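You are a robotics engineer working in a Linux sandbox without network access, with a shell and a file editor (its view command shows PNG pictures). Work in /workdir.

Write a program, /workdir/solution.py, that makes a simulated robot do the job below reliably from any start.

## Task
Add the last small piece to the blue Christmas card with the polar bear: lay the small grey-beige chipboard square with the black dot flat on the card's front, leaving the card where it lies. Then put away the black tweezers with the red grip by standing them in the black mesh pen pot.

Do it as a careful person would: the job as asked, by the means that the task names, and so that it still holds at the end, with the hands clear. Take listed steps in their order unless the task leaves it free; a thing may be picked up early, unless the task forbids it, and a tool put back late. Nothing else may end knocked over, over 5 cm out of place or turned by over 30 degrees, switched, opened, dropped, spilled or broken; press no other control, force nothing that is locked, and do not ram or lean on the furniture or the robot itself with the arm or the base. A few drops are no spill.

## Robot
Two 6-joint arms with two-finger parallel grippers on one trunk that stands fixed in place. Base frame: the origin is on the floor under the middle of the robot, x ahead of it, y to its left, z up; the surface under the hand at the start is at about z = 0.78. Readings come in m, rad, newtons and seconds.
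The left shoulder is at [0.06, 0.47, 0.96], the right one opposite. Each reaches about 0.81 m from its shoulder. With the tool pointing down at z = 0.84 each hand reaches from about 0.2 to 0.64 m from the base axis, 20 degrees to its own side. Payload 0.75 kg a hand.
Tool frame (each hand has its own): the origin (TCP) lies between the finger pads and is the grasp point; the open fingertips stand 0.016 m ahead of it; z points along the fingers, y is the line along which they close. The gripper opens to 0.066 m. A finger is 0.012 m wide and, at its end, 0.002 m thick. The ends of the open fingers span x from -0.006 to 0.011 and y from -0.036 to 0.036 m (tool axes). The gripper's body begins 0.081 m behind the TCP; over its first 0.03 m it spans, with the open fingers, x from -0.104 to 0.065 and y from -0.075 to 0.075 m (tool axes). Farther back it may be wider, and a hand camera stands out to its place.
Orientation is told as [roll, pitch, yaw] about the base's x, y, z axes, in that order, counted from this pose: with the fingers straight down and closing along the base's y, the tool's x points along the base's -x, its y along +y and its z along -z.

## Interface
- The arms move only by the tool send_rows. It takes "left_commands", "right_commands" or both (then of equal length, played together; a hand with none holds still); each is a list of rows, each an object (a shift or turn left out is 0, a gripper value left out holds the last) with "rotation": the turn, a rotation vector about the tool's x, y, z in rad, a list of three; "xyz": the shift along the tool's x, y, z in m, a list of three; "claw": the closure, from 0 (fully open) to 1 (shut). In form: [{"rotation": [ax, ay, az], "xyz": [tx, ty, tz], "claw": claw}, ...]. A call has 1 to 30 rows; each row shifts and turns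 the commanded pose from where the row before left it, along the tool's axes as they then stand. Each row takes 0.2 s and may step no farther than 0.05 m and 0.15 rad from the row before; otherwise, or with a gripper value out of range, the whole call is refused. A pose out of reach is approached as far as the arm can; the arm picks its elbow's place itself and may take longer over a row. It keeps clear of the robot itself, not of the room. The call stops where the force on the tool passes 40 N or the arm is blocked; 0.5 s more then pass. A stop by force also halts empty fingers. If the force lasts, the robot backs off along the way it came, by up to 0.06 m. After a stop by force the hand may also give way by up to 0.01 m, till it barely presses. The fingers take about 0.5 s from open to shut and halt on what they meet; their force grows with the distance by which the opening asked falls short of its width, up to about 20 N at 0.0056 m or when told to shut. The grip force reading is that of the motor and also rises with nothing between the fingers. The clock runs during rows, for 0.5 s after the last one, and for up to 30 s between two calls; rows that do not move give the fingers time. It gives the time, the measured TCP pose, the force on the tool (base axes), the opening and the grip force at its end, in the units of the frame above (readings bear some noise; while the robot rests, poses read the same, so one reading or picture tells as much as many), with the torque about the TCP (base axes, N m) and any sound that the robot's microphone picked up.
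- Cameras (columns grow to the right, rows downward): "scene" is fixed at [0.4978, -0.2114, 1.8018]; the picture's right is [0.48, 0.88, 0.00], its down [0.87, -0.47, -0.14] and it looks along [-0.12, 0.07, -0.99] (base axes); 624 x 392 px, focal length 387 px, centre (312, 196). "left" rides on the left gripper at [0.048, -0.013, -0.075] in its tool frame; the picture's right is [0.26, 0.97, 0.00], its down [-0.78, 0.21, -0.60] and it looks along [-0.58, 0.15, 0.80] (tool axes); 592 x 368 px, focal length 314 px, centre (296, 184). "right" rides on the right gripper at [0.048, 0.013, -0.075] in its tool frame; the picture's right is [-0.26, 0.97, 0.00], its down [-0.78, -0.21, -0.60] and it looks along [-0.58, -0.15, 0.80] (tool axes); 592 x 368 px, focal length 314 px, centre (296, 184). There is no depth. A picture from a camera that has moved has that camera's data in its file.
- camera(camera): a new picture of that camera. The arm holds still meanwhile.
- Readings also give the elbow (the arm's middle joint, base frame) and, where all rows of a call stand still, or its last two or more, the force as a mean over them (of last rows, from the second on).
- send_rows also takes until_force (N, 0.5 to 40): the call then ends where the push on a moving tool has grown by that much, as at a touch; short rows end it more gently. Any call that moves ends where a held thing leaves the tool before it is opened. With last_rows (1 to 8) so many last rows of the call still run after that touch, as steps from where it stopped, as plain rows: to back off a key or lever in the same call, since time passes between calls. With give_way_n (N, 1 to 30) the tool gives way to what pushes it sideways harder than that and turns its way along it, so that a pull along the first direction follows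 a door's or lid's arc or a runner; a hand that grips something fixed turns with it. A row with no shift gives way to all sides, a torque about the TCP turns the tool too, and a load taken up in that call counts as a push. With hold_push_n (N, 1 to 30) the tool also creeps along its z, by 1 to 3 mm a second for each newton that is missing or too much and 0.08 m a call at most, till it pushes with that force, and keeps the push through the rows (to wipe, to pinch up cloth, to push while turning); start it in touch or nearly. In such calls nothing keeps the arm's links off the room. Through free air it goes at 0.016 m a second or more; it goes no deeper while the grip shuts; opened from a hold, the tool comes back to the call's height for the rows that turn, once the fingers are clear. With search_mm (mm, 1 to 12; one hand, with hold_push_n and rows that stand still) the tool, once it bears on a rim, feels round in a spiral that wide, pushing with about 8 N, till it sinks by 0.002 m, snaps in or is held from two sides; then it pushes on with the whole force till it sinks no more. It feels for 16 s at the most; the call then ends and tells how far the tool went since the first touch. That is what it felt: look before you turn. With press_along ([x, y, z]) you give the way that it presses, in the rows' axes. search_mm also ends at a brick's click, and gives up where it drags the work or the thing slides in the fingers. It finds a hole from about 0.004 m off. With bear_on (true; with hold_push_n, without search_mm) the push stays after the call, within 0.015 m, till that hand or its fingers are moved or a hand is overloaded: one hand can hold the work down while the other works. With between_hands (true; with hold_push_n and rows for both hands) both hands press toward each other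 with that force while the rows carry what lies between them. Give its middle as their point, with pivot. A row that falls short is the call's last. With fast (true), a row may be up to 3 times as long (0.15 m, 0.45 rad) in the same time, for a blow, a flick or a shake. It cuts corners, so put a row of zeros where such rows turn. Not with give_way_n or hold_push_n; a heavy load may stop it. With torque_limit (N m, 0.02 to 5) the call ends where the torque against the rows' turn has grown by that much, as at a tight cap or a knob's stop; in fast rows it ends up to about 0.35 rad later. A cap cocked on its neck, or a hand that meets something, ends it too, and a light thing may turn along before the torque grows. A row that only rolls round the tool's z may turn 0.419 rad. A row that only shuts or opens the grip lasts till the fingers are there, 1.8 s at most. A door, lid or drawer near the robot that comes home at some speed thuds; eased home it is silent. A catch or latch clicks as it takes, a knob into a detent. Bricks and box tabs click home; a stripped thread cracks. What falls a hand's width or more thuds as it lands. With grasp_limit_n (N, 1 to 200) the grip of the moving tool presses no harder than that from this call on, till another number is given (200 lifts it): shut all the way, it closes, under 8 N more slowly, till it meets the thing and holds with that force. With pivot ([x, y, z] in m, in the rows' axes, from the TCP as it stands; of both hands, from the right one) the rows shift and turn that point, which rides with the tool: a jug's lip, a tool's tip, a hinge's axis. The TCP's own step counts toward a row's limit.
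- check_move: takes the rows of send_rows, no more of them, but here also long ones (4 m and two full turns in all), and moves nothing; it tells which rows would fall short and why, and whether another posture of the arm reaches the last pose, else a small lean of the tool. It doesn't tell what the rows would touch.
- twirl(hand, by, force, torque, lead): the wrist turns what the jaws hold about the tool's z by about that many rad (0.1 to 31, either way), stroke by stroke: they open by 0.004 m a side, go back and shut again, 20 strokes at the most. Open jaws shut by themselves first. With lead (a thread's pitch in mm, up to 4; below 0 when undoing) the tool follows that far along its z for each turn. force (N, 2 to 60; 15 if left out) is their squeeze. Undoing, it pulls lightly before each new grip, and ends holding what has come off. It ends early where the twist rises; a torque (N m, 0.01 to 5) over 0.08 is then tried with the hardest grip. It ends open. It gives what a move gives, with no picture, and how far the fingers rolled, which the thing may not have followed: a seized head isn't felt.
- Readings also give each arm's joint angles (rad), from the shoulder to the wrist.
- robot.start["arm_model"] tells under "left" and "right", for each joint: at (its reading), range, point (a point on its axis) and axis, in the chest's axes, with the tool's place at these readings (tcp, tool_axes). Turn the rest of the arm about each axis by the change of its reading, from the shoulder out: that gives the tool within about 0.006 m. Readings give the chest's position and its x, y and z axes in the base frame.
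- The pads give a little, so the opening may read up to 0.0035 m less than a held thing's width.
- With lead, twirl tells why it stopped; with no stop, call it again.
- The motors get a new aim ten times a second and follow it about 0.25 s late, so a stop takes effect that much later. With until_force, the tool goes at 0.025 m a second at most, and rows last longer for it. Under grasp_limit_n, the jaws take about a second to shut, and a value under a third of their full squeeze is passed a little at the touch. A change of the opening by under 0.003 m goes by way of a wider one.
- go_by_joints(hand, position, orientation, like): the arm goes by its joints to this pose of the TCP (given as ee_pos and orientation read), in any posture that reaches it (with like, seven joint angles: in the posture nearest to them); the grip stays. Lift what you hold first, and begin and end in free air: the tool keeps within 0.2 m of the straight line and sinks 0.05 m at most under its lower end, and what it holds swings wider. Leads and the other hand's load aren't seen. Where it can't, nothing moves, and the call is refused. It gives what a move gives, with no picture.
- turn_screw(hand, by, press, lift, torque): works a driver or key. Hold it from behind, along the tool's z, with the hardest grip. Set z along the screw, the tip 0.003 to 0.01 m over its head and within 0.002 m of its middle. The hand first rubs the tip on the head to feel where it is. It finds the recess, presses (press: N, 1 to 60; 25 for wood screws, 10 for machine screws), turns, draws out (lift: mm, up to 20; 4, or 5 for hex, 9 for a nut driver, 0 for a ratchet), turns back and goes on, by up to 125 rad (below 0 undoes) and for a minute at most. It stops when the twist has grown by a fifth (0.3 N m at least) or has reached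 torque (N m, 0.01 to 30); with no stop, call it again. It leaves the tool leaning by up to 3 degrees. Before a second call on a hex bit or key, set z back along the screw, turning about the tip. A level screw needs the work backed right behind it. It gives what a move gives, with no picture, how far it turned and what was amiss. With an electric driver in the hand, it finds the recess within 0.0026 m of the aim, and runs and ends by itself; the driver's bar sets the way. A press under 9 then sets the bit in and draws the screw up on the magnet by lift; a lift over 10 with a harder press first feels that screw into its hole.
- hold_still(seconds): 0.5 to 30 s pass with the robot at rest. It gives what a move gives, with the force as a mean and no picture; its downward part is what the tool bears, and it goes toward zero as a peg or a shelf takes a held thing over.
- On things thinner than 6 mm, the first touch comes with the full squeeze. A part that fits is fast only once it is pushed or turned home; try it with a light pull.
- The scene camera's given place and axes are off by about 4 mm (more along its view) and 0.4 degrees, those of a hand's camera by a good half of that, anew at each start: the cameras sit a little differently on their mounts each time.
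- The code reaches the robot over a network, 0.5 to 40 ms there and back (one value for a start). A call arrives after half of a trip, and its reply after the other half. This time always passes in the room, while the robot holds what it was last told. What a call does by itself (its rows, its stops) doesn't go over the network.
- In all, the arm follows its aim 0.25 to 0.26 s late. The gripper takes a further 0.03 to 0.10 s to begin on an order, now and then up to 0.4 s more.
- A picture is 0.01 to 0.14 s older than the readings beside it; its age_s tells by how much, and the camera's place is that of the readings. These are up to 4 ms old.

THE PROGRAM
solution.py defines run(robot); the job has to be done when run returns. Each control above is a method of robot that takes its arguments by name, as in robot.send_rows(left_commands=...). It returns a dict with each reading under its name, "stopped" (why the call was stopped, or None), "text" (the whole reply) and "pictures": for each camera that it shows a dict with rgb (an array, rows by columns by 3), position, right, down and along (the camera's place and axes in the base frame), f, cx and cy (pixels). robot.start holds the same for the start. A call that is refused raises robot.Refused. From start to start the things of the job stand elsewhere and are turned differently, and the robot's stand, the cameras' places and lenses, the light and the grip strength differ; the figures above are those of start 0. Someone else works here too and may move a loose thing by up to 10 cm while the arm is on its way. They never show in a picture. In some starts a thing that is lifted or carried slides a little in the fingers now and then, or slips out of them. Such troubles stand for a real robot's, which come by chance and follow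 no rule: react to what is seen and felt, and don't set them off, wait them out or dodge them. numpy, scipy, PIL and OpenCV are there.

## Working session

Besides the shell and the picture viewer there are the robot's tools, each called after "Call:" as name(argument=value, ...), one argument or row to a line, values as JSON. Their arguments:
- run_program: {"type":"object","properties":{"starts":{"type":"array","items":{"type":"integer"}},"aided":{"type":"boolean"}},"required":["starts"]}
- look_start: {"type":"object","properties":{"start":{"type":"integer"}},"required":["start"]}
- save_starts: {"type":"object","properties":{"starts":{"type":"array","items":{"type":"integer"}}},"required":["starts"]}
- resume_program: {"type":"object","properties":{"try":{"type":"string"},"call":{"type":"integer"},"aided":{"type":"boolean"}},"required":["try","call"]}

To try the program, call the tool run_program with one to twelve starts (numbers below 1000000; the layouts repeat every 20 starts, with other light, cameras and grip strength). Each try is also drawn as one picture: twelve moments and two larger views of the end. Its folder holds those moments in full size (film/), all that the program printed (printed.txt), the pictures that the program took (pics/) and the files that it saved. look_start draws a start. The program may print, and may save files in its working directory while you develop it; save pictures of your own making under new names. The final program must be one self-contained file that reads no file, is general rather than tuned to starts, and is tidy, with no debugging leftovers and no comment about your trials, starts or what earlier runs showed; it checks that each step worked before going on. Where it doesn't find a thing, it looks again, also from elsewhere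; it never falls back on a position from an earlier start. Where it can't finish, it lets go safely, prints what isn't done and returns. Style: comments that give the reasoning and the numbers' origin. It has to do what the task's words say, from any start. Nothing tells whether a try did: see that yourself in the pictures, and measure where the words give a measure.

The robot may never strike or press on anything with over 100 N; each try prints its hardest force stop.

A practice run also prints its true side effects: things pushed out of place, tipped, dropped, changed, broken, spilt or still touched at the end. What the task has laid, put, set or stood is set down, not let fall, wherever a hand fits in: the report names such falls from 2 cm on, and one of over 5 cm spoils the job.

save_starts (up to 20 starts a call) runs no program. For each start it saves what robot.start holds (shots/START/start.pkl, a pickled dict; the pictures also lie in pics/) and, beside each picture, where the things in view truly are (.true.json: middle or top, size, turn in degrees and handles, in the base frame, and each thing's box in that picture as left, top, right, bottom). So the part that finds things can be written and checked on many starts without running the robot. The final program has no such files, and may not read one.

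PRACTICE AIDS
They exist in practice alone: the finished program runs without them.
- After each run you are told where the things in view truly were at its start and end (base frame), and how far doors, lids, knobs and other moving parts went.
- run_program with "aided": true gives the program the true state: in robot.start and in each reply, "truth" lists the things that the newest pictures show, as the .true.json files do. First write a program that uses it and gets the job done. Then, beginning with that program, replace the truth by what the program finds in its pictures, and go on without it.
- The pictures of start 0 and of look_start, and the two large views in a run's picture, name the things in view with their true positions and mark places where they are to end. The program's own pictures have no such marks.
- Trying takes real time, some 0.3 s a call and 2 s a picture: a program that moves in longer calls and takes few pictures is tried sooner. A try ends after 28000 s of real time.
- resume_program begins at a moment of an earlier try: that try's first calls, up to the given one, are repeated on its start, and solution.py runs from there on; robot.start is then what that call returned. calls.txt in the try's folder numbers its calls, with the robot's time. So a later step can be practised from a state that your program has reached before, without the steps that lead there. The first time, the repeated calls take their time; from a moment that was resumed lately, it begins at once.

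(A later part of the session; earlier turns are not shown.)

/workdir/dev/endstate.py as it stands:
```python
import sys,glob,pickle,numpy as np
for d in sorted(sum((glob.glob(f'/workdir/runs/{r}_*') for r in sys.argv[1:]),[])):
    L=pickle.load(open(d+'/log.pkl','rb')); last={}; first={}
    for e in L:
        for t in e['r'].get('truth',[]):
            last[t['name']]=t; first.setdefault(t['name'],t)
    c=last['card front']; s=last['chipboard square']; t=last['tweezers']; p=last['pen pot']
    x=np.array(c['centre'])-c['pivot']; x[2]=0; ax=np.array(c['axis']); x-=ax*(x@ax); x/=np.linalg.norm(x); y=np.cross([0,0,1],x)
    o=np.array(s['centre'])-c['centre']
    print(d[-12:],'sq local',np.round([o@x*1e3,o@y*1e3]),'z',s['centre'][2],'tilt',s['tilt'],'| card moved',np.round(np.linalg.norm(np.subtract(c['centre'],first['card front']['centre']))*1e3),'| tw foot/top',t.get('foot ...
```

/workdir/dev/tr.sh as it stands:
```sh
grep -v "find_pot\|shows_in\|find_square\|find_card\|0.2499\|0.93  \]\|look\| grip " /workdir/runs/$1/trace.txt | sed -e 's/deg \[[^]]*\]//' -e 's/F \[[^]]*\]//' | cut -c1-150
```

```bash
cd /workdir; grep -l "passed its limit" runs/0[3-8]*/printed.txt | wc -l; ls -d runs/0[3-8]* | wc -l; for f in $(grep -l "passed its limit" runs/0[4-8]*/trace.txt); do echo $f; grep -B1 "passed its limit" $f | cut -c1-220 | grep -v Setback; done; cat src/c_arm.py
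```

```text
1
175
runs/080_start243/trace.txt
#148(1) t249.9 r move to [ 0.3252 -0.2879  0.9795] err [ 325.9  -12.6 -103.4] deg [  7.9 -30.4  70.6] F [-27.2, -8.2, -4.0] w13.0/9.2 ! tweezers[0.65, -0.315, 0.867] y-110.0 t43
# ---------------------------------------------------------------- the arm

JOINTS = [0, 1, 3, 4, 5, 6]     # the readings have a seventh entry that does not move
SHOULDER, ELBOW, WRIST = 1, 2, 4
STRETCHED = 0.95                # the elbow's angle under which friction can stop a move, see in_turns


class Kinematics:
    """One arm: a waist, a shoulder and an elbow, then a wrist whose three axes meet in a point."""

    def __init__(self, start, side):
        model = start["arm_model"][side]
        chest, chest_axes = np.array(start["chest position"]), np.array(start["chest axes"])
        self.points = np.array(model["point"])[JOINTS] @ chest_axes + chest
        self.axes = np.array(model["axis"])[JOINTS] @ chest_axes
        self.tcp = model["tcp"] @ chest_axes + chest
        self.tool = Rotation.from_matrix((model["tool_axes"] @ chest_axes).T).as_matrix()
        # From here on the model is told for all joints at zero.
        self.tcp, self.tool, self.points, self.axes = self.chain(-np.array(model["at"])[JOINTS])
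        self.limits = np.array(model["range"])[JOINTS] + [0.03, -0.03]
        # A nearly straight elbow makes friction read as a large force, a nearly straight wrist
        # spins its two rolls, and a fully bent one brings the gripper up to the forearm.
        self.limits[ELBOW, 0] = 0.52
        self.limits[WRIST] = 0.15, 2.03

    def chain(self, joints):
        """The TCP, the tool's axes, and a point on each joint's axis with that axis."""
        turn, shift, points, axes = np.eye(3), np.zeros(3), [], []
        for point, axis, step in zip(self.points, self.axes, rotation(self.axes * joints[:, None])):
            points.append(turn @ point + shift)
            axes.append(turn @ axis)
            turn, shift = turn @ step, shift + turn @ (point - step @ point)
        return turn @ self.tcp + shift, turn @ self.tool, np.array(points), np.array(axes)

    def forward(self, joints):
        return self.chain(joints)[:2]

    def inverse(self, position, axes):
        """The joints for a pose, elbow up and wrist bent down; stretched if it is too far."""
        shoulder, elbow, wrist = self.points[[1, 2, 4]]
        aim = position + axes @ self.tool.T @ (wrist - self.tcp) - shoulder
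        upper, fore = (complex(link[0], link[2]) for link in (elbow - shoulder, wrist - elbow))
        span = complex(np.hypot(*aim[:2]), aim[2])
        cosine = (abs(span) ** 2 - abs(upper) ** 2 - abs(fore) ** 2) / (2 * abs(upper * fore))
        bend = np.angle(fore / upper) + np.arccos(np.clip(cosine, -1, 1))
        dip = np.angle((upper + fore * np.exp(-1j * bend)) / span)
        return self.with_wrist([np.arctan2(aim[1], aim[0]) * np.sign(self.axes[0, 2]), dip, bend], axes)

    def with_wrist(self, joints, axes):
        """The first three of these joints, and the wrist's three that give the tool these axes."""
        joints = np.r_[joints[:3], 0, 0, 0]
        basis = np.column_stack([self.axes[3], self.axes[4], np.cross(self.axes[3], self.axes[4])])
        rest = self.tool @ self.forward(joints)[1].T @ axes @ self.tool.T
        joints[3:] = Rotation.from_matrix(basis.T @ rest @ basis).as_euler("XYX")
        joints[5] *= np.sign(self.axes[3] @ self.axes[5])
        return joints

    def allows(self, joints):
        return bool(np.all((joints > self.limits[:, 0]) & (joints < self.limits[:, 1])))

    def in_turns(self, path):
        """The path, with shoulder and elbow taking turns where the arm is stretched.

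        When they turn against each other their friction reads as up to 24 N over the sine of the
        arm's bend, which nears the 40 N of a force stop from an elbow angle of 0.95 down. The joint
        that raises the hand goes first. A repeated row is a pause that lets the two slacken.
        """
        stretched = np.flatnonzero(path[:, ELBOW] < STRETCHED)
        if len(stretched) == 0:
            return path
        first, last = max(stretched[0] - 1, 0), stretched[-1] + 1
        part = path[first:last + 1]
        done = np.r_[0, np.cumsum(np.linalg.norm(np.diff(part, axis=0), axis=1) + 1e-9)]
        change = part[-1] - part[0]
        legs = part[0] + change * done[:, None] / done[-1]
        axes = [self.forward(joints)[1] for joints in part]
        if change[SHOULDER] * change[ELBOW] < 0:
            lowering = np.arange(6) == (SHOULDER if change[SHOULDER] > 0 else ELBOW)
            legs = np.vstack([np.where(lowering, part[0], legs), np.where(lowering, legs, legs[-1])])
            axes += axes[-1:] * len(part)
        legs = np.array(list(map(self.with_wrist, legs, axes)))
        legs[:, WRIST] = np.clip(legs[:, WRIST], *self.limits[WRIST])
        return np.vstack([path[:first + 1], legs, path[last + 1:]])

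    def lag(self, joints):
        """How far each joint's command is from the joint: by sag, and either way by friction.

        The figures are fitted to the readings; both grow with the lever that the weight has.
        """
        tcp, _, points, axes = self.chain(joints)
        outward = np.cross(axes[1], UP)
        arm, forearm = (points[4] - points[1]) @ outward - 0.45, (tcp - points[2]) @ outward - 0.3
        sag = [0, -0.017 - 0.05 * arm, -0.006 - 0.056 * forearm, -0.001, -0.001, 0]
        friction = [0.0026, 0.02 + 0.03 * arm, 0.008, 0.0036, 0.005, 0.0033]
        return np.array(sag), np.array(friction)


def on_finger(points, side, opening):
    """Points of a finger in tool axes; side is the sign of that finger's y."""
    return (np.asarray(points) + [0, opening / 2, 0]) * [1, side, 1]


def camera_mount(view, opening):
    """Where the hand's camera truly sits, from the fingertips' outline in a view in tool axes."""
    corners = np.array([TIP_NEAR + 0.018 * EDGE_NEAR, TIP_NEAR, TIP_FAR, TIP_FAR + 0.015 * EDGE_FAR])
    shares = np.linspace(0.15, 0.85, 10)[:, None]
    edge = np.vstack([a + (b - a) * shares for a, b in zip(corners, corners[1:])])
    points = np.vstack([on_finger(edge, side, opening) for side in (-1, 1)])
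    along = np.gradient(view.project(points).reshape(2, 3, -1, 2), axis=2)
    normals = (along[..., ::-1] * [1, -1] * np.reshape([1, -1], (2, 1, 1, 1))).reshape(-1, 2)
    normals /= np.linalg.norm(normals, axis=1, keepdims=True)

    def outline(shift):
        pixels = view.project(points - shift)
        return pixels, pixels + normals

    light = np.exp(view.tones[..., LIGHT])
    shifts = np.mgrid[-8:9, -8:9, -8:9].reshape(3, -1).T * 0.001
    pixels = outline(shifts[:, None])[0]
    score = capped(np.log(sample(light, pixels + 3 * normals) / sample(light, pixels - 3 * normals)), 0.7)
    shift, share = fit_outline(light, outline, shifts[score.sum(1).argmax()], np.full(3, 0.003))
    return view.position + shift, share


class Arm:
    """One arm with its camera. Poses in and out are true ones, as far as they are known."""

    def __init__(self, robot, side):
        self.robot, self.side, self.reply = robot, side, robot.start
        self.model = Kinematics(robot.start, side)
        self.shoulder = self.model.points[1]
        self.twist, self.rise = np.eye(3), 0.0      # from the read pose to the true one
        # At rest the shoulder and the elbow hang this much under their command.
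        self.command = self.joints + [0, -0.009, -0.006, 0, 0, 0]
        self.adrift = False                         # whether a stop has left the command unknown
        self.learnt_lag = np.zeros((2, 6))          # beyond the model's, turning back and forth
        self.spare_reach = 0.004                    # left over in plans; more once one has fallen short
        picture = robot.start["pictures"][side]
        self.wood = wood_tone(picture)
        position, axes = self.read_pose
        self.given_mount = View(picture, self.wood).moved(position, axes.T, -position)
        self.mount, self.mount_quality = camera_mount(self.given_mount, self.opening)

    @property
    def read_pose(self):
        turn = Rotation.from_euler("xyz", self.reply[self.side + "_orientation"]).as_matrix()
        return np.array(self.reply[self.side + "_ee_pos"]), turn @ hand_axes(0.0)

    @property
    def pose(self):
        position, axes = self.read_pose
        return position + UP * self.rise, self.twist @ axes

    @property
    def joints(self):
        return self.model.inverse(*self.read_pose)

    @property
    def wrist(self):
        return self.model.chain(self.joints)[2][WRIST] + UP * self.rise

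    @property
    def opening(self):
        return self.reply[self.side + "_width"]

    def joints_for(self, position, axes):
        return self.model.inverse(position - UP * self.rise, self.twist.T @ axes)

    def reaches(self, position, axes):
        return self.model.allows(self.joints_for(position, axes))

    def within_reach(self, position, axes):
        """This pose, with each joint that it would take past a limit held a little short of that."""
        joints = np.clip(self.joints_for(position, axes), *(self.model.limits + [0.01, -0.01]).T)
        position, axes = self.model.forward(joints)
        return position + UP * self.rise, self.twist @ axes

    def bearing(self, place):
        return direction(place - self.shoulder)

    # ---- moving

    def send(self, commands, claw=None, **options):
        """Play joint commands as rows, one each."""
        for first in range(0, len(commands), 30):
            rows = []
            for command in commands[first:first + 30]:
                (p0, r0), (p1, r1) = self.model.forward(self.command), self.model.forward(command)
                rows.append({"xyz": (r0.T @ (p1 - p0)).tolist(),
                             "rotation": rotation_vector(r0.T @ r1).tolist(),
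                             **({} if claw is None else {"claw": claw})})
                self.command = command
            self.reply = self.robot.send_rows(**{self.side + "_commands": rows}, **options)
            if self.reply["stopped"] or (claw is None and "out of reach" in self.reply["text"]):
                self.command, self.adrift = self.joints, True
                raise Setback(self.reply["stopped"] or f"the {self.side} arm fell short")

    def path(self, position, axes, speed, via=None, eased=True):
        """Joints along the straight line to a pose, one set a row; an arc if that is out of reach.

        With via, the hand first takes on its new axes on the way to that point.
        """
        lead = [self.joints] if via is None else self.path(via, axes, speed, eased=False)
        start, goal = lead[-1], self.joints_for(position, axes)
        if not self.model.allows(goal):
            self.spare_reach += 0.01 * (goal[ELBOW] <= self.model.limits[ELBOW, 0])
            raise Setback(f"the {self.side} hand cannot reach {np.round(position, 3)}")
        begin, end = self.model.forward(start)[0], self.model.forward(goal)[0]
        # A row takes 0.2 s; the joints may turn 3 rad for each metre of that speed.
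        length = max(np.linalg.norm(end - begin), np.linalg.norm(goal - start) / 3)
        count = int(length / (0.2 * speed)) + 1
        # The last row's way is spread over three, so that the arm does not swing on.
        shares = (np.r_[1:count, [count - 0.45, count - 0.15] * eased, count] / count)[:, None]
        arc = start + (goal - start) * shares
        line = np.array([self.model.inverse(point, self.model.forward(joints)[1])
                         for point, joints in zip(begin + (end - begin) * shares, arc)])
        path = np.vstack([start, line if self.model.allows(line) else arc])
        return np.vstack([lead, self.model.in_turns(path)[1:]])

    def follow(self, path):
        """Lead each joint by its lag, the way that it turns. Gives the ways that they last turned."""
        ways, last_ways, commands = np.zeros(6), np.zeros(6), [self.command]
        anchor = path[0]
        for before, joints in zip(path, path[1:]):
            if not (joints - before)[[SHOULDER, ELBOW]].any():
                ways[[SHOULDER, ELBOW]] = 0
            # Less than a step of the encoders (1.5 mrad) is not worth crossing the friction for.
            turning = np.abs(joints - anchor) > 0.001
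            ways = np.where(turning, np.sign(joints - anchor), ways)
            anchor, last_ways = np.where(turning, joints, anchor), np.where(turning, ways, last_ways)
            sag, friction = self.model.lag(joints)
            learnt = self.learnt_lag.mean(0) + ways * np.diff(self.learnt_lag, axis=0)[0] / 2
            command = joints + sag + ways * friction + learnt
            (p0, r0), (p1, r1) = self.model.forward(commands[-1]), self.model.forward(command)
            size = max(np.linalg.norm(p1 - p0) / 0.047, np.linalg.norm(rotation_vector(r0.T @ r1)) / 0.14)
            commands += list(np.linspace(commands[-1], command, int(size) + 2)[1:])
        self.send(commands[1:])
        return last_ways

    def move(self, position, axes, speed=0.18, within=0.004, via=None):
        """Go through free air to a pose, and correct until the readings are this close to it."""
        nearest = np.inf
        for _ in range(4):
            path, via = self.path(position, axes, speed, via), None
            ways = self.follow(path)
            short = path[-1] - self.joints
            if self.adrift:
                # The arm sags after a stop; where the next move ends tells what the command is.
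                self.command, self.adrift = self.command - short, False
            else:
                self.learnt_lag += 0.6 * np.clip(short, -0.008, 0.008) * [ways < 0, ways > 0]
                self.learnt_lag = np.clip(self.learnt_lag, -0.025, 0.025)
            nearest = min(nearest, np.linalg.norm(self.pose[0] - position))
            if nearest < within:
                return
        if nearest > within + 0.006:
            raise Setback(f"the {self.side} hand is held up on its way")

    def shift(self, offset, **options):
        position, axes = self.pose
        self.move(position + offset, axes, **options)

    def touch_down(self, position, axes, press):
        """Lower onto a surface expected at this pose, until the hand stays `press` above its aim.

        The force readings are mostly friction, but the soft arm is a spring of under 1 N a mm.
        Gives how far above the expected height the hand has stopped.
        """
        for depth in np.arange(press + 0.001, press + 0.012, 0.002):
            self.follow(self.path(position - UP * depth, axes, 0.02))
            above = self.pose[0][2] - position[2]
            if above + depth > press:
                # Left like this, the joints would creep on and pin the fingers to the table.
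                neutral = self.joints + self.model.lag(self.joints)[0] + self.learnt_lag.mean(0)
                self.send(np.linspace(self.command, neutral, 4)[1:3])
                return self.pose[0][2] - position[2]
        raise Setback("no surface was felt where it was seen")

    def lift_off(self, height):
        """Raise the fingertips by a millimetre or so. Only the wrist moves that finely."""
        goal = self.pose[0][2] + height
        tcp, _, points, axes = self.model.chain(self.joints)
        levers = np.cross(axes, tcp - points)[:, 2] * (np.arange(6) > ELBOW)
        for _ in range(8):
            if self.pose[0][2] >= goal:
                break
            self.send([self.command + 0.0007 * levers / (levers @ levers)])

    def set_opening(self, opening, **options):
        self.send([self.command] * 2, float(np.clip(1 - opening / FULL_OPENING, 0, 1)), **options)

    def grip(self, force):
        """Shut the fingers with this force, wait until they stand, and give their opening."""
        for _ in range(5):
            before = self.opening
            self.set_opening(0.0, grasp_limit_n=force)
            if abs(before - self.opening) < 0.0004:
                break
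        return self.opening

    # ---- looking

    def look(self):
        """A view from the hand with the fingers blanked out; view.hand is the hand's pose then."""
        view = View(self.robot.camera(camera=self.side)["pictures"][self.side], self.wood)
        axes = view.axes @ self.given_mount.axes.T
        position = view.position - axes @ self.given_mount.position
        if self.mount_quality < 0.95 and self.opening > 0.06:
            again = camera_mount(view.moved(position, axes.T, -position), self.opening)
            if again[1] > self.mount_quality:
                self.mount, self.mount_quality = again
        view.position = position + axes @ self.mount
        blade = [TIP_NEAR, TIP_FAR, TIP_NEAR + 0.065 * EDGE_NEAR, TIP_FAR + 0.085 * EDGE_FAR,
                 [-0.02, 0.07, -0.05]]
        root = [[0.016, 0.024, -0.029], [0.016, 0.09, -0.029], [-0.02, 0.07, -0.05]]
        for part, side in product((blade, root), (-1, 1)):
            view.hide(position + on_finger(part, side, self.opening) @ axes.T)
        view = view.moved(position, self.twist, UP * self.rise)
        view.hand = position + UP * self.rise, self.twist @ axes
        return view

    def level(self, first, second, places):
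        """Correct the hand's pose from two views and a thing's place in each; gives the second anew."""
        position, axes = second.hand
        turn, rise = level_error((first, second), (first.hand[0], position), places)
        if np.linalg.norm(rotation_vector(turn @ self.twist)) > 12 * DEG or abs(self.rise + rise) > 0.02:
            raise Setback("the pictures give no likely tilt and height of the hand")
        self.twist, self.rise = turn @ self.twist, self.rise + rise
        view = second.moved(position, turn, UP * rise)
        view.hand = position + UP * rise, turn @ axes
        return view

    def forget_level(self):
        """The correction holds only near the posture in which it was found."""
        self.twist, self.rise = np.eye(3), 0.0
```

Call:
run_program(
  starts=[251,252,253,254,255,256,257,258,259,260,261,262],
  aided=true,
)

```text
start 251: the program ran to its end; ended at 115 s after 67 calls; force stops 0; side effects: none; picture: runs/081_start251/film.png
truly, at the start (base frame, m): chipboard square middle [0.371, 0.196, 0.781], turned 51.0 degrees; tweezers middle [0.688, -0.189, 0.791], turned -99.0 degrees; pen pot middle [0.385, -0.243, 0.829], turned -127.0 degrees; card front middle [0.377, 0.033, 0.782], turned to -0.0 degrees (shut 0.0, open 172.0); ribbon bow middle [0.382, 0.003, 0.786], turned to -0.0 degrees (shut -4.0, open 60.0); ribbon bow middle [0.399, -0.023, 0.783], turned to -4.5 degrees (shut -9.0, open 60.0); wax pick middle [0.587, 0.013, 0.79], turned 99.0 degrees
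truly, at the end (base frame, m): chipboard square middle [0.362, 0.045, 0.785], turned 16.0 degrees; tweezers middle [0.36, -0.239, 0.841], turned -162.0 degrees; pen pot middle [0.385, -0.243, 0.829], turned -127.0 degrees; tweezer grip middle [0.362, -0.243, 0.848], turned to -0.0 degrees (shut 0.0, open 4.0); card offcut middle [0.525, 0.594, 0.784], turned -95.0 degrees; card offcut middle [0.525, 0.618, 0.784], turned -91.0 degrees; scrap tray middle [0.525, 0.63, 0.792], turned -90.0 degrees; card offcut middle [0.525, 0.642, 0.784], turned -87.0 degrees; card offcut middle [0.525, 0.666, 0.784], turned -83.0 degrees
truly, parts that move: card front turns from 0 (shut) to 172 (open) degrees: -0 at the start, -0 to -0 on the way, -0 at the end; ribbon bow turns from -4 (shut) to 60 (open) degrees: -0 at the start, -0 to 0.1 on the way, 0.1 at the end; ribbon bow turns from -9 (shut) to 60 (open) degrees: -4.5 at the start, -4.5 to -4.2 on the way, -4.5 at the end; tweezer grip turns from 0 (shut) to 4 (open) degrees: -0 at the start, -0 to 0.2 on the way, -0 at the end; sequin box lid turns from 0 (shut) to 150 (open) degrees: -0 at the start, -0 to -0 on the way, -0 at the end; ribbon bow turns from -9 (shut) to 60 (open) degrees: -4.5 at the start, -4.5 to -4.5 on the way, -4.5 at the end

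start 252: the program ran to its end; ended at 117 s after 66 calls; force stops 0; side effects: none; picture: runs/081_start252/film.png
truly, at the start (base frame, m): chipboard square middle [0.388, 0.224, 0.781], turned 176.0 degrees; tweezers middle [0.688, -0.189, 0.791], turned -99.0 degrees; pen pot middle [0.406, -0.375, 0.829], turned -6.0 degrees; ribbon bow middle [0.375, -0.032, 0.786], turned to -0.0 degrees (shut -4.0, open 60.0); card front middle [0.387, -0.004, 0.782], turned to -0.0 degrees (shut 0.0, open 172.0); ribbon bow middle [0.375, -0.063, 0.783], turned to -4.5 degrees (shut -9.0, open 60.0); wax pick middle [0.587, 0.013, 0.79], turned 99.0 degrees
truly, at the end (base frame, m): chipboard square middle [0.38, 0.014, 0.785], turned 160.0 degrees; tweezers middle [0.398, -0.379, 0.831], turned -83.0 degrees; pen pot middle [0.406, -0.375, 0.829], turned -6.0 degrees; tweezer grip middle [0.402, -0.381, 0.838], turned to -0.0 degrees (shut 0.0, open 4.0); card offcut middle [0.525, 0.594, 0.784], turned -95.0 degrees; card offcut middle [0.525, 0.618, 0.784], turned -91.0 degrees; scrap tray middle [0.525, 0.63, 0.792], turned -90.0 degrees; card offcut middle [0.525, 0.642, 0.784], turned -87.0 degrees; card offcut middle [0.525, 0.666, 0.784], turned -83.0 degrees
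truly, parts that move: ribbon bow turns from -4 (shut) to 60 (open) degrees: -0 at the start, -1 to -0 on the way, -1 at the end; card front turns from 0 (shut) to 172 (open) degrees: -0 at the start, -0 to -0 on the way, -0 at the end; ribbon bow turns from -9 (shut) to 60 (open) degrees: -4.5 at the start, -4.5 to -4.1 on the way, -4.1 at the end; tweezer grip turns from 0 (shut) to 4 (open) degrees: -0 at the start, -0 to 0.1 on the way, -0 at the end; sequin box lid turns from 0 (shut) to 150 (open) degrees: -0 at the start, -0 to -0 on the way, -0 at the end; ribbon bow turns from -4 (shut) to 60 (open) degrees: -0.9 at the start, -0.9 to -0.1 on the way, -0.1 at the end; ribbon bow turns from -9 (shut) to 60 (open) degrees: -4.1 at the start, -4.5 to -4.1 on the way, -4.5 at the end

start 253: the program ran to its end; ended at 182 s after 104 calls; force stops 0; side effects: none; picture: runs/081_start253/film.png
truly, at the start (base frame, m): chipboard square middle [0.378, 0.184, 0.781], turned -26.0 degrees; tweezers middle [0.688, -0.189, 0.791], turned -99.0 degrees; pen pot middle [0.393, -0.297, 0.829], turned 166.0 degrees; ribbon bow middle [0.321, 0.051, 0.783], turned to -4.5 degrees (shut -9.0, open 60.0); ribbon bow middle [0.351, 0.056, 0.786], turned to -0.0 degrees (shut -4.0, open 60.0); card front middle [0.381, 0.048, 0.782], turned to -0.0 degrees (shut 0.0, open 172.0); wax pick middle [0.587, 0.013, 0.79], turned 99.0 degrees
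truly, at the end (base frame, m): chipboard square middle [0.398, 0.055, 0.785], turned -15.0 degrees; tweezers middle [0.373, -0.291, 0.839], turned 178.0 degrees; pen pot middle [0.393, -0.297, 0.829], turned 166.0 degrees; tweezer grip middle [0.372, -0.296, 0.846], turned to -0.0 degrees (shut 0.0, open 4.0); card offcut middle [0.525, 0.594, 0.784], turned -95.0 degrees; card offcut middle [0.525, 0.618, 0.784], turned -91.0 degrees; scrap tray middle [0.525, 0.63, 0.792], turned -90.0 degrees; card offcut middle [0.525, 0.642, 0.784], turned -87.0 degrees; card offcut middle [0.525, 0.666, 0.784], turned -83.0 degrees
truly, parts that move: ribbon bow turns from -9 (shut) to 60 (open) degrees: -4.5 at the start, -4.5 to -4.5 on the way, -4.5 at the end; ribbon bow turns from -4 (shut) to 60 (open) degrees: -0 at the start, -0 to -0 on the way, -0 at the end; card front turns from 0 (shut) to 172 (open) degrees: -0 at the start, -0 to -0 on the way, -0 at the end; tweezer grip turns from 0 (shut) to 4 (open) degrees: -0 at the start, -0 to 3.6 on the way, -0 at the end; sequin box lid turns from 0 (shut) to 150 (open) degrees: -0 at the start, -0 to -0 on the way, -0 at the end; ribbon bow turns from -4 (shut) to 60 (open) degrees: -0.1 at the start, -0.1 to -0.1 on the way, -0.1 at the end; ribbon bow turns from -9 (shut) to 60 (open) degrees: -4.1 at the start, -4.1 to -4.1 on the way, -4.1 at the end; ribbon bow turns from -4 (shut) to 60 (open) degrees: -0.1 at the start, -0.1 to 0.2 on the way, 0.2 at the end
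Setback: stopped in row 5 (right hand): the held thing left the tool; the commanded pose is now the measured one

start 254: the program ran to its end; ended at 118 s after 68 calls; force stops 0; side effects: none; picture: runs/081_start254/film.png
truly, at the start (base frame, m): chipboard square middle [0.381, 0.2, 0.781], turned 156.0 degrees; tweezers middle [0.688, -0.189, 0.791], turned -99.0 degrees; pen pot middle [0.363, -0.388, 0.829], turned -135.0 degrees; ribbon bow middle [0.369, 0.043, 0.786], turned to -0.0 degrees (shut -4.0, open 60.0); ribbon bow middle [0.356, 0.071, 0.783], turned to -4.5 degrees (shut -9.0, open 60.0); card front middle [0.371, 0.012, 0.782], turned to -0.0 degrees (shut 0.0, open 172.0); pointed paper snowflake middle [0.608, -0.33, 0.786], turned -82.0 degrees; pick cap middle [0.641, -0.23, 0.791], turned 69.0 degrees; wax pick middle [0.587, 0.013, 0.79], turned 99.0 degrees; feathery paper snowflake middle [0.637, -0.182, 0.786], turned -72.0 degrees; pointed paper snowflake middle [0.661, -0.228, 0.786], turned -70.0 degrees; tweezer grip middle [0.686, -0.196, 0.796], turned to -0.0 degrees (shut 0.0, open 4.0); gift tag middle [0.639, -0.505, 0.78], turned -94.0 degrees; glue bottle middle [0.73, -0.219, 0.811], turned 0.0 degrees
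truly, at the end (base frame, m): chipboard square middle [0.382, 0.0, 0.785], turned 95.0 degrees; tweezers middle [0.341, -0.398, 0.841], turned -147.0 degrees; pen pot middle [0.363, -0.388, 0.829], turned -135.0 degrees; filming light switch middle [0.45, 0.531, 1.257], slid to -0.0 (shut 0.0, open 0.01); tweezer grip middle [0.344, -0.399, 0.849], turned to -0.0 degrees (shut 0.0, open 4.0)
truly, parts that move: ribbon bow turns from -4 (shut) to 60 (open) degrees: -0 at the start, -0 to 0.1 on the way, 0.1 at the end; ribbon bow turns from -9 (shut) to 60 (open) degrees: -4.5 at the start, -4.5 to -4 on the way, -4.5 at the end; card front turns from 0 (shut) to 172 (open) degrees: -0 at the start, -0 to -0 on the way, -0 at the end; tweezer grip turns from 0 (shut) to 4 (open) degrees: -0 at the start, -0 to -0 on the way, -0 at the end; filming light switch slides from 0 (shut) to 10 (open) mm: -0 at the start, -0 to -0 on the way, -0 at the end; sequin box lid turns from 0 (shut) to 150 (open) degrees: -0 at the start, -0 to -0 on the way, -0 at the end; ribbon bow turns from -4 (shut) to 60 (open) degrees: 0.1 at the start, 0.1 to 0.1 on the way, 0.1 at the end

start 255: the program ran to its end; ended at 258 s after 130 calls; force stops 0; side effects: none; picture: runs/081_start255/film.png
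truly, at the start (base frame, m): chipboard square middle [0.376, 0.131, 0.781], turned -87.0 degrees; tweezers middle [0.688, -0.189, 0.791], turned -99.0 degrees; pen pot middle [0.325, -0.316, 0.829], turned -51.0 degrees; ribbon bow middle [0.356, -0.03, 0.786], turned to -0.0 degrees (shut -4.0, open 60.0); ribbon bow middle [0.336, -0.053, 0.783], turned to -4.5 degrees (shut -9.0, open 60.0); card front middle [0.384, -0.017, 0.782], turned to -0.0 degrees (shut 0.0, open 172.0); wax pick middle [0.587, 0.013, 0.79], turned 99.0 degrees
truly, at the end (base frame, m): chipboard square middle [0.391, 0.004, 0.785], turned -64.0 degrees; tweezers middle [0.316, -0.315, 0.83], turned -130.0 degrees; pen pot middle [0.325, -0.319, 0.829], turned -52.0 degrees; tweezer grip middle [0.318, -0.32, 0.838], turned to -0.0 degrees (shut 0.0, open 4.0)
truly, parts that move: ribbon bow turns from -4 (shut) to 60 (open) degrees: -0 at the start, -0 to 0.1 on the way, 0.1 at the end; ribbon bow turns from -9 (shut) to 60 (open) degrees: -4.5 at the start, -4.5 to -4.3 on the way, -4.5 at the end; card front turns from 0 (shut) to 172 (open) degrees: -0 at the start, -0 to -0 on the way, -0 at the end; tweezer grip turns from 0 (shut) to 4 (open) degrees: -0 at the start, -0 to -0 on the way, -0 at the end; sequin box lid turns from 0 (shut) to 150 (open) degrees: -0 at the start, -0 to -0 on the way, -0 at the end; ribbon bow turns from -4 (shut) to 60 (open) degrees: 0.1 at the start, 0.1 to 0.1 on the way, 0.1 at the end
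Setback: the hand does not see the tweezers at the same place as before
Setback: stopped in row 9 (right hand): the held thing left the tool; the commanded pose is now the measured one
Setback: the tweezers had to be pulled nearer first

start 256: the program ran to its end; ended at 267 s after 164 calls; force stops 0; side effects: none; picture: runs/081_start256/film.png
truly, at the start (base frame, m): chipboard square middle [0.395, 0.216, 0.781], turned 119.0 degrees; tweezers middle [0.688, -0.139, 0.791], turned -99.0 degrees; pen pot middle [0.413, -0.351, 0.829], turned 176.0 degrees; card front middle [0.403, 0.032, 0.782], turned to -0.0 degrees (shut 0.0, open 172.0); ribbon bow middle [0.428, 0.013, 0.786], turned to -0.0 degrees (shut -4.0, open 60.0); ribbon bow middle [0.457, 0.005, 0.783], turned to -4.5 degrees (shut -9.0, open 60.0); pointed paper snowflake middle [0.608, -0.28, 0.786], turned -82.0 degrees; pick cap middle [0.641, -0.179, 0.791], turned 69.0 degrees; wax pick middle [0.587, 0.063, 0.79], turned 99.0 degrees; feathery paper snowflake middle [0.637, -0.132, 0.786], turned -72.0 degrees; pointed paper snowflake middle [0.661, -0.178, 0.786], turned -70.0 degrees; tweezer grip middle [0.686, -0.146, 0.796], turned to -0.0 degrees (shut 0.0, open 4.0); gift tag middle [0.639, -0.455, 0.78], turned -94.0 degrees
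truly, at the end (base frame, m): chipboard square middle [0.381, 0.017, 0.785], turned 55.0 degrees; christmas card middle [0.404, 0.021, 0.78], turned 147.0 degrees; tweezers middle [0.41, -0.344, 0.831], turned 178.0 degrees; pen pot middle [0.413, -0.351, 0.829], turned 176.0 degrees; tweezer grip middle [0.407, -0.349, 0.837], turned to -0.0 degrees (shut 0.0, open 4.0)
truly, parts that move: card front turns from 0 (shut) to 172 (open) degrees: -0 at the start, -0 to -0 on the way, -0 at the end; ribbon bow turns from -4 (shut) to 60 (open) degrees: -0 at the start, -0 to -0 on the way, 0 at the end; ribbon bow turns from -9 (shut) to 60 (open) degrees: -4.5 at the start, -4.5 to -4.5 on the way, -4.5 at the end; tweezer grip turns from 0 (shut) to 4 (open) degrees: -0 at the start, -0 to 0.5 on the way, -0 at the end; ribbon bow turns from -4 (shut) to 60 (open) degrees: 0 at the start, 0 to 0.1 on the way, 0.1 at the end; ribbon bow turns from -9 (shut) to 60 (open) degrees: -4.4 at the start, -4.4 to -4.4 on the way, -4.4 at the end; ribbon bow turns from -9 (shut) to 60 (open) degrees: -4.4 at the start, -4.4 to -4.4 on the way, -4.4 at the end; ribbon bow turns from -4 (shut) to 60 (open) degrees: 0.4 at the start, 0.4 to 0.4 on the way, 0.4 at the end
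Setback: stopped in row 16 (left hand): the held thing left the tool; the commanded pose is now the measured one
Setback: stopped in row 5 (left hand): the held thing left the tool; the commanded pose is now the measured one
Setback: stopped in row 14 (right hand): the held thing left the tool; the commanded pose is now the measured one

start 257: the program ran to its end; ended at 120 s after 66 calls; force stops 0; side effects: none; picture: runs/081_start257/film.png
truly, at the start (base frame, m): chipboard square middle [0.384, 0.159, 0.781], turned 25.0 degrees; tweezers middle [0.688, -0.189, 0.791], turned -99.0 degrees; pen pot middle [0.371, -0.299, 0.829], turned -89.0 degrees; card front middle [0.381, -0.073, 0.782], turned to -0.0 degrees (shut 0.0, open 172.0); ribbon bow middle [0.41, -0.061, 0.786], turned to -0.0 degrees (shut -4.0, open 60.0); ribbon bow middle [0.431, -0.039, 0.783], turned to -4.5 degrees (shut -9.0, open 60.0); wax pick middle [0.587, 0.013, 0.79], turned 99.0 degrees
truly, at the end (base frame, m): chipboard square middle [0.372, -0.093, 0.785], turned -64.0 degrees; tweezers middle [0.359, -0.295, 0.831], turned -126.0 degrees; pen pot middle [0.371, -0.299, 0.829], turned -89.0 degrees; tweezer grip middle [0.361, -0.299, 0.839], turned to -0.0 degrees (shut 0.0, open 4.0)
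truly, parts that move: card front turns from 0 (shut) to 172 (open) degrees: -0 at the start, -0 to -0 on the way, -0 at the end; ribbon bow turns from -4 (shut) to 60 (open) degrees: -0 at the start, -0 to 0.1 on the way, 0.1 at the end; ribbon bow turns from -9 (shut) to 60 (open) degrees: -4.5 at the start, -4.5 to -4.4 on the way, -4.5 at the end; tweezer grip turns from 0 (shut) to 4 (open) degrees: -0 at the start, -0 to -0 on the way, -0 at the end; sequin box lid turns from 0 (shut) to 150 (open) degrees: -0 at the start, -0 to -0 on the way, -0 at the end

start 258: the program ran to its end; ended at 123 s after 68 calls; force stops 0; side effects: none; picture: runs/081_start258/film.png
truly, at the start (base frame, m): chipboard square middle [0.408, 0.212, 0.781], turned -2.0 degrees; tweezers middle [0.688, -0.189, 0.791], turned -99.0 degrees; pen pot middle [0.365, -0.4, 0.829], turned -131.0 degrees; ribbon bow middle [0.34, 0.003, 0.783], turned to -4.5 degrees (shut -9.0, open 60.0); ribbon bow middle [0.37, 0.005, 0.786], turned to -0.0 degrees (shut -4.0, open 60.0); card front middle [0.399, -0.006, 0.782], turned to -0.0 degrees (shut 0.0, open 172.0); wax pick middle [0.587, 0.013, 0.79], turned 99.0 degrees
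truly, at the end (base frame, m): chipboard square middle [0.408, 0.006, 0.786], turned -17.0 degrees; christmas card middle [0.399, -0.009, 0.78], turned -19.0 degrees; tweezers middle [0.343, -0.407, 0.84], turned -152.0 degrees; pen pot middle [0.365, -0.4, 0.829], turned -131.0 degrees; tweezer grip middle [0.346, -0.407, 0.848], turned to -0.0 degrees (shut 0.0, open 4.0)
truly, parts that move: ribbon bow turns from -9 (shut) to 60 (open) degrees: -4.5 at the start, -4.5 to -4.5 on the way, -4.5 at the end; ribbon bow turns from -4 (shut) to 60 (open) degrees: -0 at the start, -0 to -0 on the way, -0 at the end; card front turns from 0 (shut) to 172 (open) degrees: -0 at the start, -0 to -0 on the way, -0 at the end; tweezer grip turns from 0 (shut) to 4 (open) degrees: -0 at the start, -0 to -0 on the way, -0 at the end; sequin box lid turns from 0 (shut) to 150 (open) degrees: -0 at the start, -0 to -0 on the way, -0 at the end; ribbon bow turns from -4 (shut) to 60 (open) degrees: -4 at the start, -4 to -1.9 on the way, -4 at the end; ribbon bow turns from -9 (shut) to 60 (open) degrees: -4.3 at the start, -4.5 to -4.3 on the way, -4.5 at the end; ribbon bow turns from -4 (shut) to 60 (open) degrees: -4 at the start, -4 to -4 on the way, -4 at the end

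start 259: the program ran to its end; ended at 136 s after 71 calls; force stops 0; side effects: none; picture: runs/081_start259/film.png
truly, at the start (base frame, m): chipboard square middle [0.377, 0.17, 0.781], turned 31.0 degrees; tweezers middle [0.688, -0.189, 0.791], turned -99.0 degrees; pen pot middle [0.425, -0.243, 0.829], turned 155.0 degrees; card front middle [0.395, -0.04, 0.782], turned to -0.0 degrees (shut 0.0, open 172.0); ribbon bow middle [0.424, -0.053, 0.786], turned to -0.0 degrees (shut -4.0, open 60.0); ribbon bow middle [0.454, -0.054, 0.783], turned to -4.5 degrees (shut -9.0, open 60.0); wax pick middle [0.587, 0.013, 0.79], turned 99.0 degrees
truly, at the end (base frame, m): chipboard square middle [0.375, -0.046, 0.785], turned 12.0 degrees; christmas card middle [0.396, -0.038, 0.78], turned 157.0 degrees; tweezers middle [0.417, -0.238, 0.831], turned -160.0 degrees; pen pot middle [0.424, -0.247, 0.829], turned 153.0 degrees; tweezer grip middle [0.417, -0.243, 0.839], turned to -0.0 degrees (shut 0.0, open 4.0); card offcut middle [0.525, 0.594, 0.784], turned -95.0 degrees; card offcut middle [0.525, 0.618, 0.784], turned -91.0 degrees; scrap tray middle [0.525, 0.63, 0.792], turned -90.0 degrees; card offcut middle [0.525, 0.642, 0.784], turned -87.0 degrees; card offcut middle [0.525, 0.666, 0.784], turned -83.0 degrees
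truly, parts that move: card front turns from 0 (shut) to 172 (open) degrees: -0 at the start, -0 to -0 on the way, -0 at the end; ribbon bow turns from -4 (shut) to 60 (open) degrees: -0 at the start, -0 to 0.1 on the way, 0.1 at the end; ribbon bow turns from -9 (shut) to 60 (open) degrees: -4.5 at the start, -4.5 to -4.3 on the way, -4.5 at the end; tweezer grip turns from 0 (shut) to 4 (open) degrees: -0 at the start, -0 to 0.1 on the way, -0 at the end; sequin box lid turns from 0 (shut) to 150 (open) degrees: -0 at the start, -0 to -0 on the way, -0 at the end; ribbon bow turns from -9 (shut) to 60 (open) degrees: -4.5 at the start, -4.5 to -4.5 on the way, -4.5 at the end

start 260: the program ran to its end; ended at 175 s after 99 calls; force stops 0; side effects: none; picture: runs/081_start260/film.png
truly, at the start (base frame, m): chipboard square middle [0.379, -0.01, 0.781], turned 29.0 degrees; tweezers middle [0.688, -0.189, 0.791], turned -99.0 degrees; pen pot middle [0.4, -0.276, 0.829], turned -44.0 degrees; ribbon bow middle [0.379, -0.196, 0.783], turned to -4.5 degrees (shut -9.0, open 60.0); ribbon bow middle [0.371, -0.167, 0.786], turned to -0.0 degrees (shut -4.0, open 60.0); card front middle [0.374, -0.136, 0.782], turned to -0.0 degrees (shut 0.0, open 172.0); wax pick middle [0.587, 0.013, 0.79], turned 99.0 degrees; pointed paper snowflake middle [0.608, -0.33, 0.786], turned -82.0 degrees; pick cap middle [0.641, -0.229, 0.791], turned 69.0 degrees; feathery paper snowflake middle [0.637, -0.182, 0.786], turned -72.0 degrees; pointed paper snowflake middle [0.661, -0.228, 0.786], turned -70.0 degrees
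truly, at the end (base frame, m): chipboard square middle [0.36, -0.12, 0.785], turned 89.0 degrees; tweezers middle [0.328, -0.295, 0.831], turned -159.0 degrees; pen pot middle [0.332, -0.296, 0.829], turned -45.0 degrees; tweezer grip middle [0.329, -0.297, 0.839], turned to -0.0 degrees (shut 0.0, open 4.0); scrap tray middle [0.525, 0.63, 0.792], turned -90.0 degrees
truly, parts that move: ribbon bow turns from -9 (shut) to 60 (open) degrees: -4.5 at the start, -4.5 to -4.2 on the way, -4.5 at the end; ribbon bow turns from -4 (shut) to 60 (open) degrees: -0 at the start, -0 to 0.1 on the way, 0.1 at the end; card front turns from 0 (shut) to 172 (open) degrees: -0 at the start, -0 to -0 on the way, -0 at the end; tweezer grip turns from 0 (shut) to 4 (open) degrees: -0 at the start, -0 to -0 on the way, -0 at the end; sequin box lid turns from 0 (shut) to 150 (open) degrees: -0 at the start, -0 to -0 on the way, -0 at the end
Setback: stopped in row 5 (right hand): the held thing left the tool; the commanded pose is now the measured one

start 261: the program ran to its end; ended at 131 s after 79 calls; force stops 0; side effects: none; picture: runs/081_start261/film.png
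truly, at the start (base frame, m): chipboard square middle [0.404, 0.144, 0.781], turned -39.0 degrees; tweezers middle [0.688, -0.189, 0.791], turned -99.0 degrees; pen pot middle [0.355, -0.306, 0.829], turned 70.0 degrees; card front middle [0.394, 0.001, 0.782], turned to -0.0 degrees (shut 0.0, open 172.0); ribbon bow middle [0.41, -0.025, 0.786], turned to -0.0 degrees (shut -4.0, open 60.0); ribbon bow middle [0.436, -0.042, 0.783], turned to -4.5 degrees (shut -9.0, open 60.0); pointed paper snowflake middle [0.608, -0.33, 0.786], turned -82.0 degrees; pick cap middle [0.641, -0.229, 0.791], turned 69.0 degrees; feathery paper snowflake middle [0.637, -0.182, 0.786], turned -72.0 degrees; wax pick middle [0.587, 0.013, 0.79], turned 99.0 degrees; pointed paper snowflake middle [0.661, -0.228, 0.786], turned -70.0 degrees; tweezer grip middle [0.686, -0.196, 0.796], turned to -0.0 degrees (shut 0.0, open 4.0)
truly, at the end (base frame, m): chipboard square middle [0.376, 0.003, 0.785], turned -57.0 degrees; christmas card middle [0.395, 0.002, 0.78], turned 125.0 degrees; tweezers middle [0.35, -0.3, 0.83], turned -158.0 degrees; pen pot middle [0.355, -0.306, 0.829], turned 71.0 degrees; tweezer grip middle [0.349, -0.306, 0.837], turned to -0.0 degrees (shut 0.0, open 4.0); card offcut middle [0.525, 0.594, 0.784], turned -95.0 degrees; card offcut middle [0.525, 0.618, 0.784], turned -91.0 degrees; scrap tray middle [0.525, 0.63, 0.792], turned -90.0 degrees; card offcut middle [0.525, 0.642, 0.784], turned -87.0 degrees; card offcut middle [0.525, 0.666, 0.784], turned -83.0 degrees
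truly, parts that move: card front turns from 0 (shut) to 172 (open) degrees: -0 at the start, -0 to -0 on the way, -0 at the end; ribbon bow turns from -4 (shut) to 60 (open) degrees: -0 at the start, -0 to -0 on the way, 0 at the end; ribbon bow turns from -9 (shut) to 60 (open) degrees: -4.5 at the start, -4.5 to -4.3 on the way, -4.3 at the end; tweezer grip turns from 0 (shut) to 4 (open) degrees: -0 at the start, -0 to 1.1 on the way, -0 at the end; sequin box lid turns from 0 (shut) to 150 (open) degrees: -0 at the start, -0 to -0 on the way, -0 at the end; ribbon bow turns from -4 (shut) to 60 (open) degrees: 0.1 at the start, 0.1 to 0.3 on the way, 0.3 at the end; ribbon bow turns from -9 (shut) to 60 (open) degrees: -4.4 at the start, -4.4 to -4.4 on the way, -4.4 at the end; ribbon bow turns from -9 (shut) to 60 (open) degrees: -4.5 at the start, -4.5 to -4.5 on the way, -4.5 at the end

start 262: the program ran to its end; ended at 122 s after 71 calls; force stops 0; side effects: none; picture: runs/081_start262/film.png
truly, at the start (base frame, m): chipboard square middle [0.391, 0.155, 0.781], turned 160.0 degrees; tweezers middle [0.688, -0.189, 0.791], turned -99.0 degrees; pen pot middle [0.365, -0.376, 0.829], turned -160.0 degrees; ribbon bow middle [0.341, -0.025, 0.783], turned to -4.5 degrees (shut -9.0, open 60.0); ribbon bow middle [0.366, -0.008, 0.786], turned to -0.0 degrees (shut -4.0, open 60.0); card front middle [0.396, -0.002, 0.782], turned to -0.0 degrees (shut 0.0, open 172.0); pointed paper snowflake middle [0.608, -0.33, 0.786], turned -82.0 degrees; pick cap middle [0.641, -0.23, 0.791], turned 69.0 degrees; feathery paper snowflake middle [0.637, -0.182, 0.786], turned -72.0 degrees; wax pick middle [0.587, 0.013, 0.79],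 turned 99.0 degrees; pointed paper snowflake middle [0.661, -0.228, 0.786], turned -70.0 degrees; tweezer grip middle [0.686, -0.196, 0.796], turned to -0.0 degrees (shut 0.0, open 4.0); glue bottle middle [0.73, -0.219, 0.811], turned 0.0 degrees
truly, at the end (base frame, m): chipboard square middle [0.406, 0.018, 0.785], turned 104.0 degrees; tweezers middle [0.358, -0.371, 0.831], turned -143.0 degrees; pen pot middle [0.365, -0.376, 0.829], turned -160.0 degrees; tweezer grip middle [0.359, -0.377, 0.837], turned to -0.0 degrees (shut 0.0, open 4.0); card offcut middle [0.525, 0.594, 0.784], turned -95.0 degrees; card offcut middle [0.525, 0.618, 0.784], turned -91.0 degrees; scrap tray middle [0.525, 0.63, 0.792], turned -90.0 degrees; card offcut middle [0.525, 0.642, 0.784], turned -87.0 degrees
truly, parts that move: ribbon bow turns from -9 (shut) to 60 (open) degrees: -4.5 at the start, -4.5 to -4.2 on the way, -4.5 at the end; ribbon bow turns from -4 (shut) to 60 (open) degrees: -0 at the start, -0 to 0.1 on the way, 0.1 at the end; card front turns from 0 (shut) to 172 (open) degrees: -0 at the start, -0 to -0 on the way, -0 at the end; tweezer grip turns from 0 (shut) to 4 (open) degrees: -0 at the start, -0 to -0 on the way, -0 at the end; sequin box lid turns from 0 (shut) to 150 (open) degrees: -0 at the start, -0 to -0 on the way, -0 at the end
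```

```bash
cd /workdir; python3 dev/endstate.py 080 081; sh dev/tr.sh 081_start258 | sed -n '1,24p'; grep -n "find_square\|find_card" runs/081_start258/trace.txt | head -20
```

```text
080_start239 sq local [-13.  14.] z 0.785 tilt 0 | card moved 3.0 | tw foot/top [0.781, 0.897] pot moved 1.0
080_start240 sq local [-9. 11.] z 0.785 tilt 0 | card moved 2.0 | tw foot/top [0.776, 0.885] pot moved 0.0
080_start241 sq local [-15.  15.] z 0.785 tilt 0 | card moved 0.0 | tw foot/top [0.776, 0.886] pot moved 3.0
080_start242 sq local [-18.  15.] z 0.785 tilt 0 | card moved 1.0 | tw foot/top [0.782, 0.901] pot moved 0.0
080_start243 sq local [-20.  12.] z 0.785 tilt 0 | card moved 5.0 | tw foot/top [0.776, 0.884] pot moved 8.0
080_start244 sq local [-16.  15.] z 0.785 tilt 0 | card moved 1.0 | tw foot/top [0.776, 0.885] pot moved 0.0
080_start245 sq local [-28.  15.] z 0.785 tilt 0 | card moved 0.0 | tw foot/top [0.781, 0.899] pot moved 0.0
080_start246 sq local [-14.  13.] z 0.785 tilt 0 | card moved 1.0 | tw foot/top [0.776, 0.884] pot moved 0.0
080_start247 sq local [-10.  13.] z 0.785 tilt 0 | card moved 1.0 | tw foot/top [0.776, 0.885] pot moved 54.0
080_start248 sq local [-11.  17.] z 0.785 tilt 0 | card moved 11.0 | tw foot/top [0.776, 0.885] pot moved 5.0
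080_start249 sq local [-13.  10.] z 0.785 tilt 0 | card moved 7.0 | tw foot/top [0.776, 0.884] pot moved 0.0
080_start250 sq local [-14.  16.] z 0.785 tilt 0 | card moved 2.0 | tw foot/top [0.779, 0.895] pot moved 0.0
081_start251 sq local [-12.  14.] z 0.785 tilt 0 | card moved 1.0 | tw foot/top [0.78, 0.901] pot moved 0.0
081_start252 sq local [-13.  14.] z 0.785 tilt 0 | card moved 0.0 | tw foot/top [0.776, 0.885] pot moved 0.0
081_start253 sq local [-12.  14.] z 0.785 tilt 0 | card moved 2.0 | tw foot/top [0.779, 0.898] pot moved 0.0
081_start254 sq local [-10.  13.] z 0.785 tilt 0 | card moved 0.0 | tw foot/top [0.781, 0.9] pot moved 0.0
081_start255 sq local [-15.  16.] z 0.785 tilt 0 | card moved 0.0 | tw foot/top [0.776, 0.885] pot moved 3.0
081_start256 sq local [-15.  17.] z 0.785 tilt 0 | card moved 12.0 | tw foot/top [0.776, 0.885] pot moved 0.0
081_start257 sq local [-15.  16.] z 0.785 tilt 0 | card moved 0.0 | tw foot/top [0.776, 0.887] pot moved 0.0
081_start258 sq local [-15.   3.] z 0.786 tilt 2 | card moved 1.0 | tw foot/top [0.781, 0.898] pot moved 0.0
081_start259 sq local [-14.  17.] z 0.785 tilt 0 | card moved 1.0 | tw foot/top [0.776, 0.886] pot moved 4.0
081_start260 sq local [-15.  15.] z 0.785 tilt 0 | card moved 0.0 | tw foot/top [0.777, 0.884] pot moved 71.0
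081_start261 sq local [-13.  13.] z 0.785 tilt 0 | card moved 1.0 | tw foot/top [0.776, 0.885] pot moved 0.0
081_start262 sq local [-17.  14.] z 0.785 tilt 0 | card moved 0.0 | tw foot/top [0.776, 0.885] pot moved 0.0
chipboar[0.408, 0.212, 0.781] y-2.0 t0 tweezers[0.688, -0.189, 0.791] y-99.0 t2 pen pot[0.365, -0.4, 0.829] y-131.0 t0 card fro[0.399, -0.006, 0.782] 
#2(2) t7.6 l move to [0.25   0.52   1.1001] err [-1.3  1.4 -1.2]   w65.9/0.1  
#3(1) t11.9 r move to [ 0.2498 -0.52    1.1001] err [ 0.5 -0.8 -0.5]   w65.9/0.0  
#6(1) t22.1 l move to [0.3399 0.2087 0.8826] err [-1.5 -0.9  0.1]   w65.9/0.2  
#8(1) t23.7 l move to [0.3823 0.2175 0.8505] err [-0.7 -0.  -0.8]   w65.9/0.1  
#9(0) t23.7 l level twist [ 0.3 -1.8  0.1] rise 0.8 w65.9/0.1  
#10(1) t25.8 l set_opening  w50.0/0.1  
#12(2) t28.8 l move to [0.4083 0.2183 0.8119] err [-0.7 -0.3 -0.1]   w50.0/0.1  
#15(2) t31.9 l touch_down to [0.4095 0.2186 0.7989] err [ 1.3 -0.6 -0.2]   w49.2/0.1  
#17(1) t34.1 l set_opening  w35.5/7.9  chipboar[0.408, 0.211, 0.781] y-3.0 t0
#18(1) t35.2 l set_opening  w35.5/7.9  chipboar[0.408, 0.21, 0.781] y-3.0 t0
#19(1) t37.0 l move to [0.4114 0.2174 0.8222] err [ 1.  -1.8  2.4]   w35.5/8.1  chipboar[0.409, 0.209, 0.807] y-3.0 t0
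#20(1) t40.9 l move to [ 0.4138 -0.002   0.8219] err [-0.8 -0.2 -0.9]   w35.5/7.6  chipboar[0.408, -0.007, 0.803] y-17.0 t0
#22(1) t42.8 l move to [0.4107 0.0105 0.8109] err [1.6 0.1 1.9]   w35.5/8.3  chipboar[0.408, 0.005, 0.794] y-18.0 t1
#24(2) t45.5 l touch_down to [0.4107 0.0105 0.8039] err [ 2.  -1.4  0.6]   w35.5/8.6  chipboar[0.408, 0.004, 0.786] y-18.0 t2 card fro[0.4, -0.007, 0.
#25(1) t46.6 l move to [0.4127 0.0091 0.8055] err [-0.5  2.  -0.8]   w35.5/8.2  chipboar[0.408, 0.006, 0.787] y-17.0 t2
#26(1) t47.7 l set_opening  w44.4/0.0  chipboar[0.408, 0.006, 0.786] y-17.0 t2
#27(1) t49.0 l move to [0.4132 0.011  0.8214] err [ 1.  -0.9  1.2]   w44.4/0.0  
#28(1) t50.2 l set_opening  w65.9/0.0  
#30(2) t53.1 l move to [0.3499 0.0301 0.8876] err [ 0.8 -0.9  1.9]   w65.9/0.1  
#33(1) t59.8 l move to [0.25   0.52   1.1001] err [ 1.4  1.3 -3.8]   w65.9/0.1  
    find_tweezers [ 683.5 -196.1  786. ] y76.0
    find_tweezers [ 683.5 -196.1  786. ] y76.0
#36(1) t68.2 r move to [ 0.6269 -0.304   0.8764] err [ 0.9 -0.8 -1.7]   w65.9/0.0  
4:    find_card [396. -12. 780.] y252.0
6:    find_square [401.4 207.9 780. ] y359.3
10:    find_square [400.2 217.3 780. ] y358.5
13:    find_square [403.9 217.7 780. ] y-2.1
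15:    find_square [407.4 218.4 780. ] y-2.1
19:    find_square [408.6 218.6 780. ] y357.7
22:    find_square [408.8 218.9 780. ] y357.7
29:    find_card [392.   0. 780.] y255.0
30:    find_square [410.7  -1.6 802.1] y341.3
39:    find_square [407.7  11.3 785. ] y342.4
40:    find_card [396.  -2. 780.] y252.0
46:    find_square [403.2   1.2 786. ] y342.3
47:    find_card [398. -12. 780.] y252.0
89:    find_square [403.3   1.1 786. ] y342.4
90:    find_card [398. -12. 780.] y252.0
```

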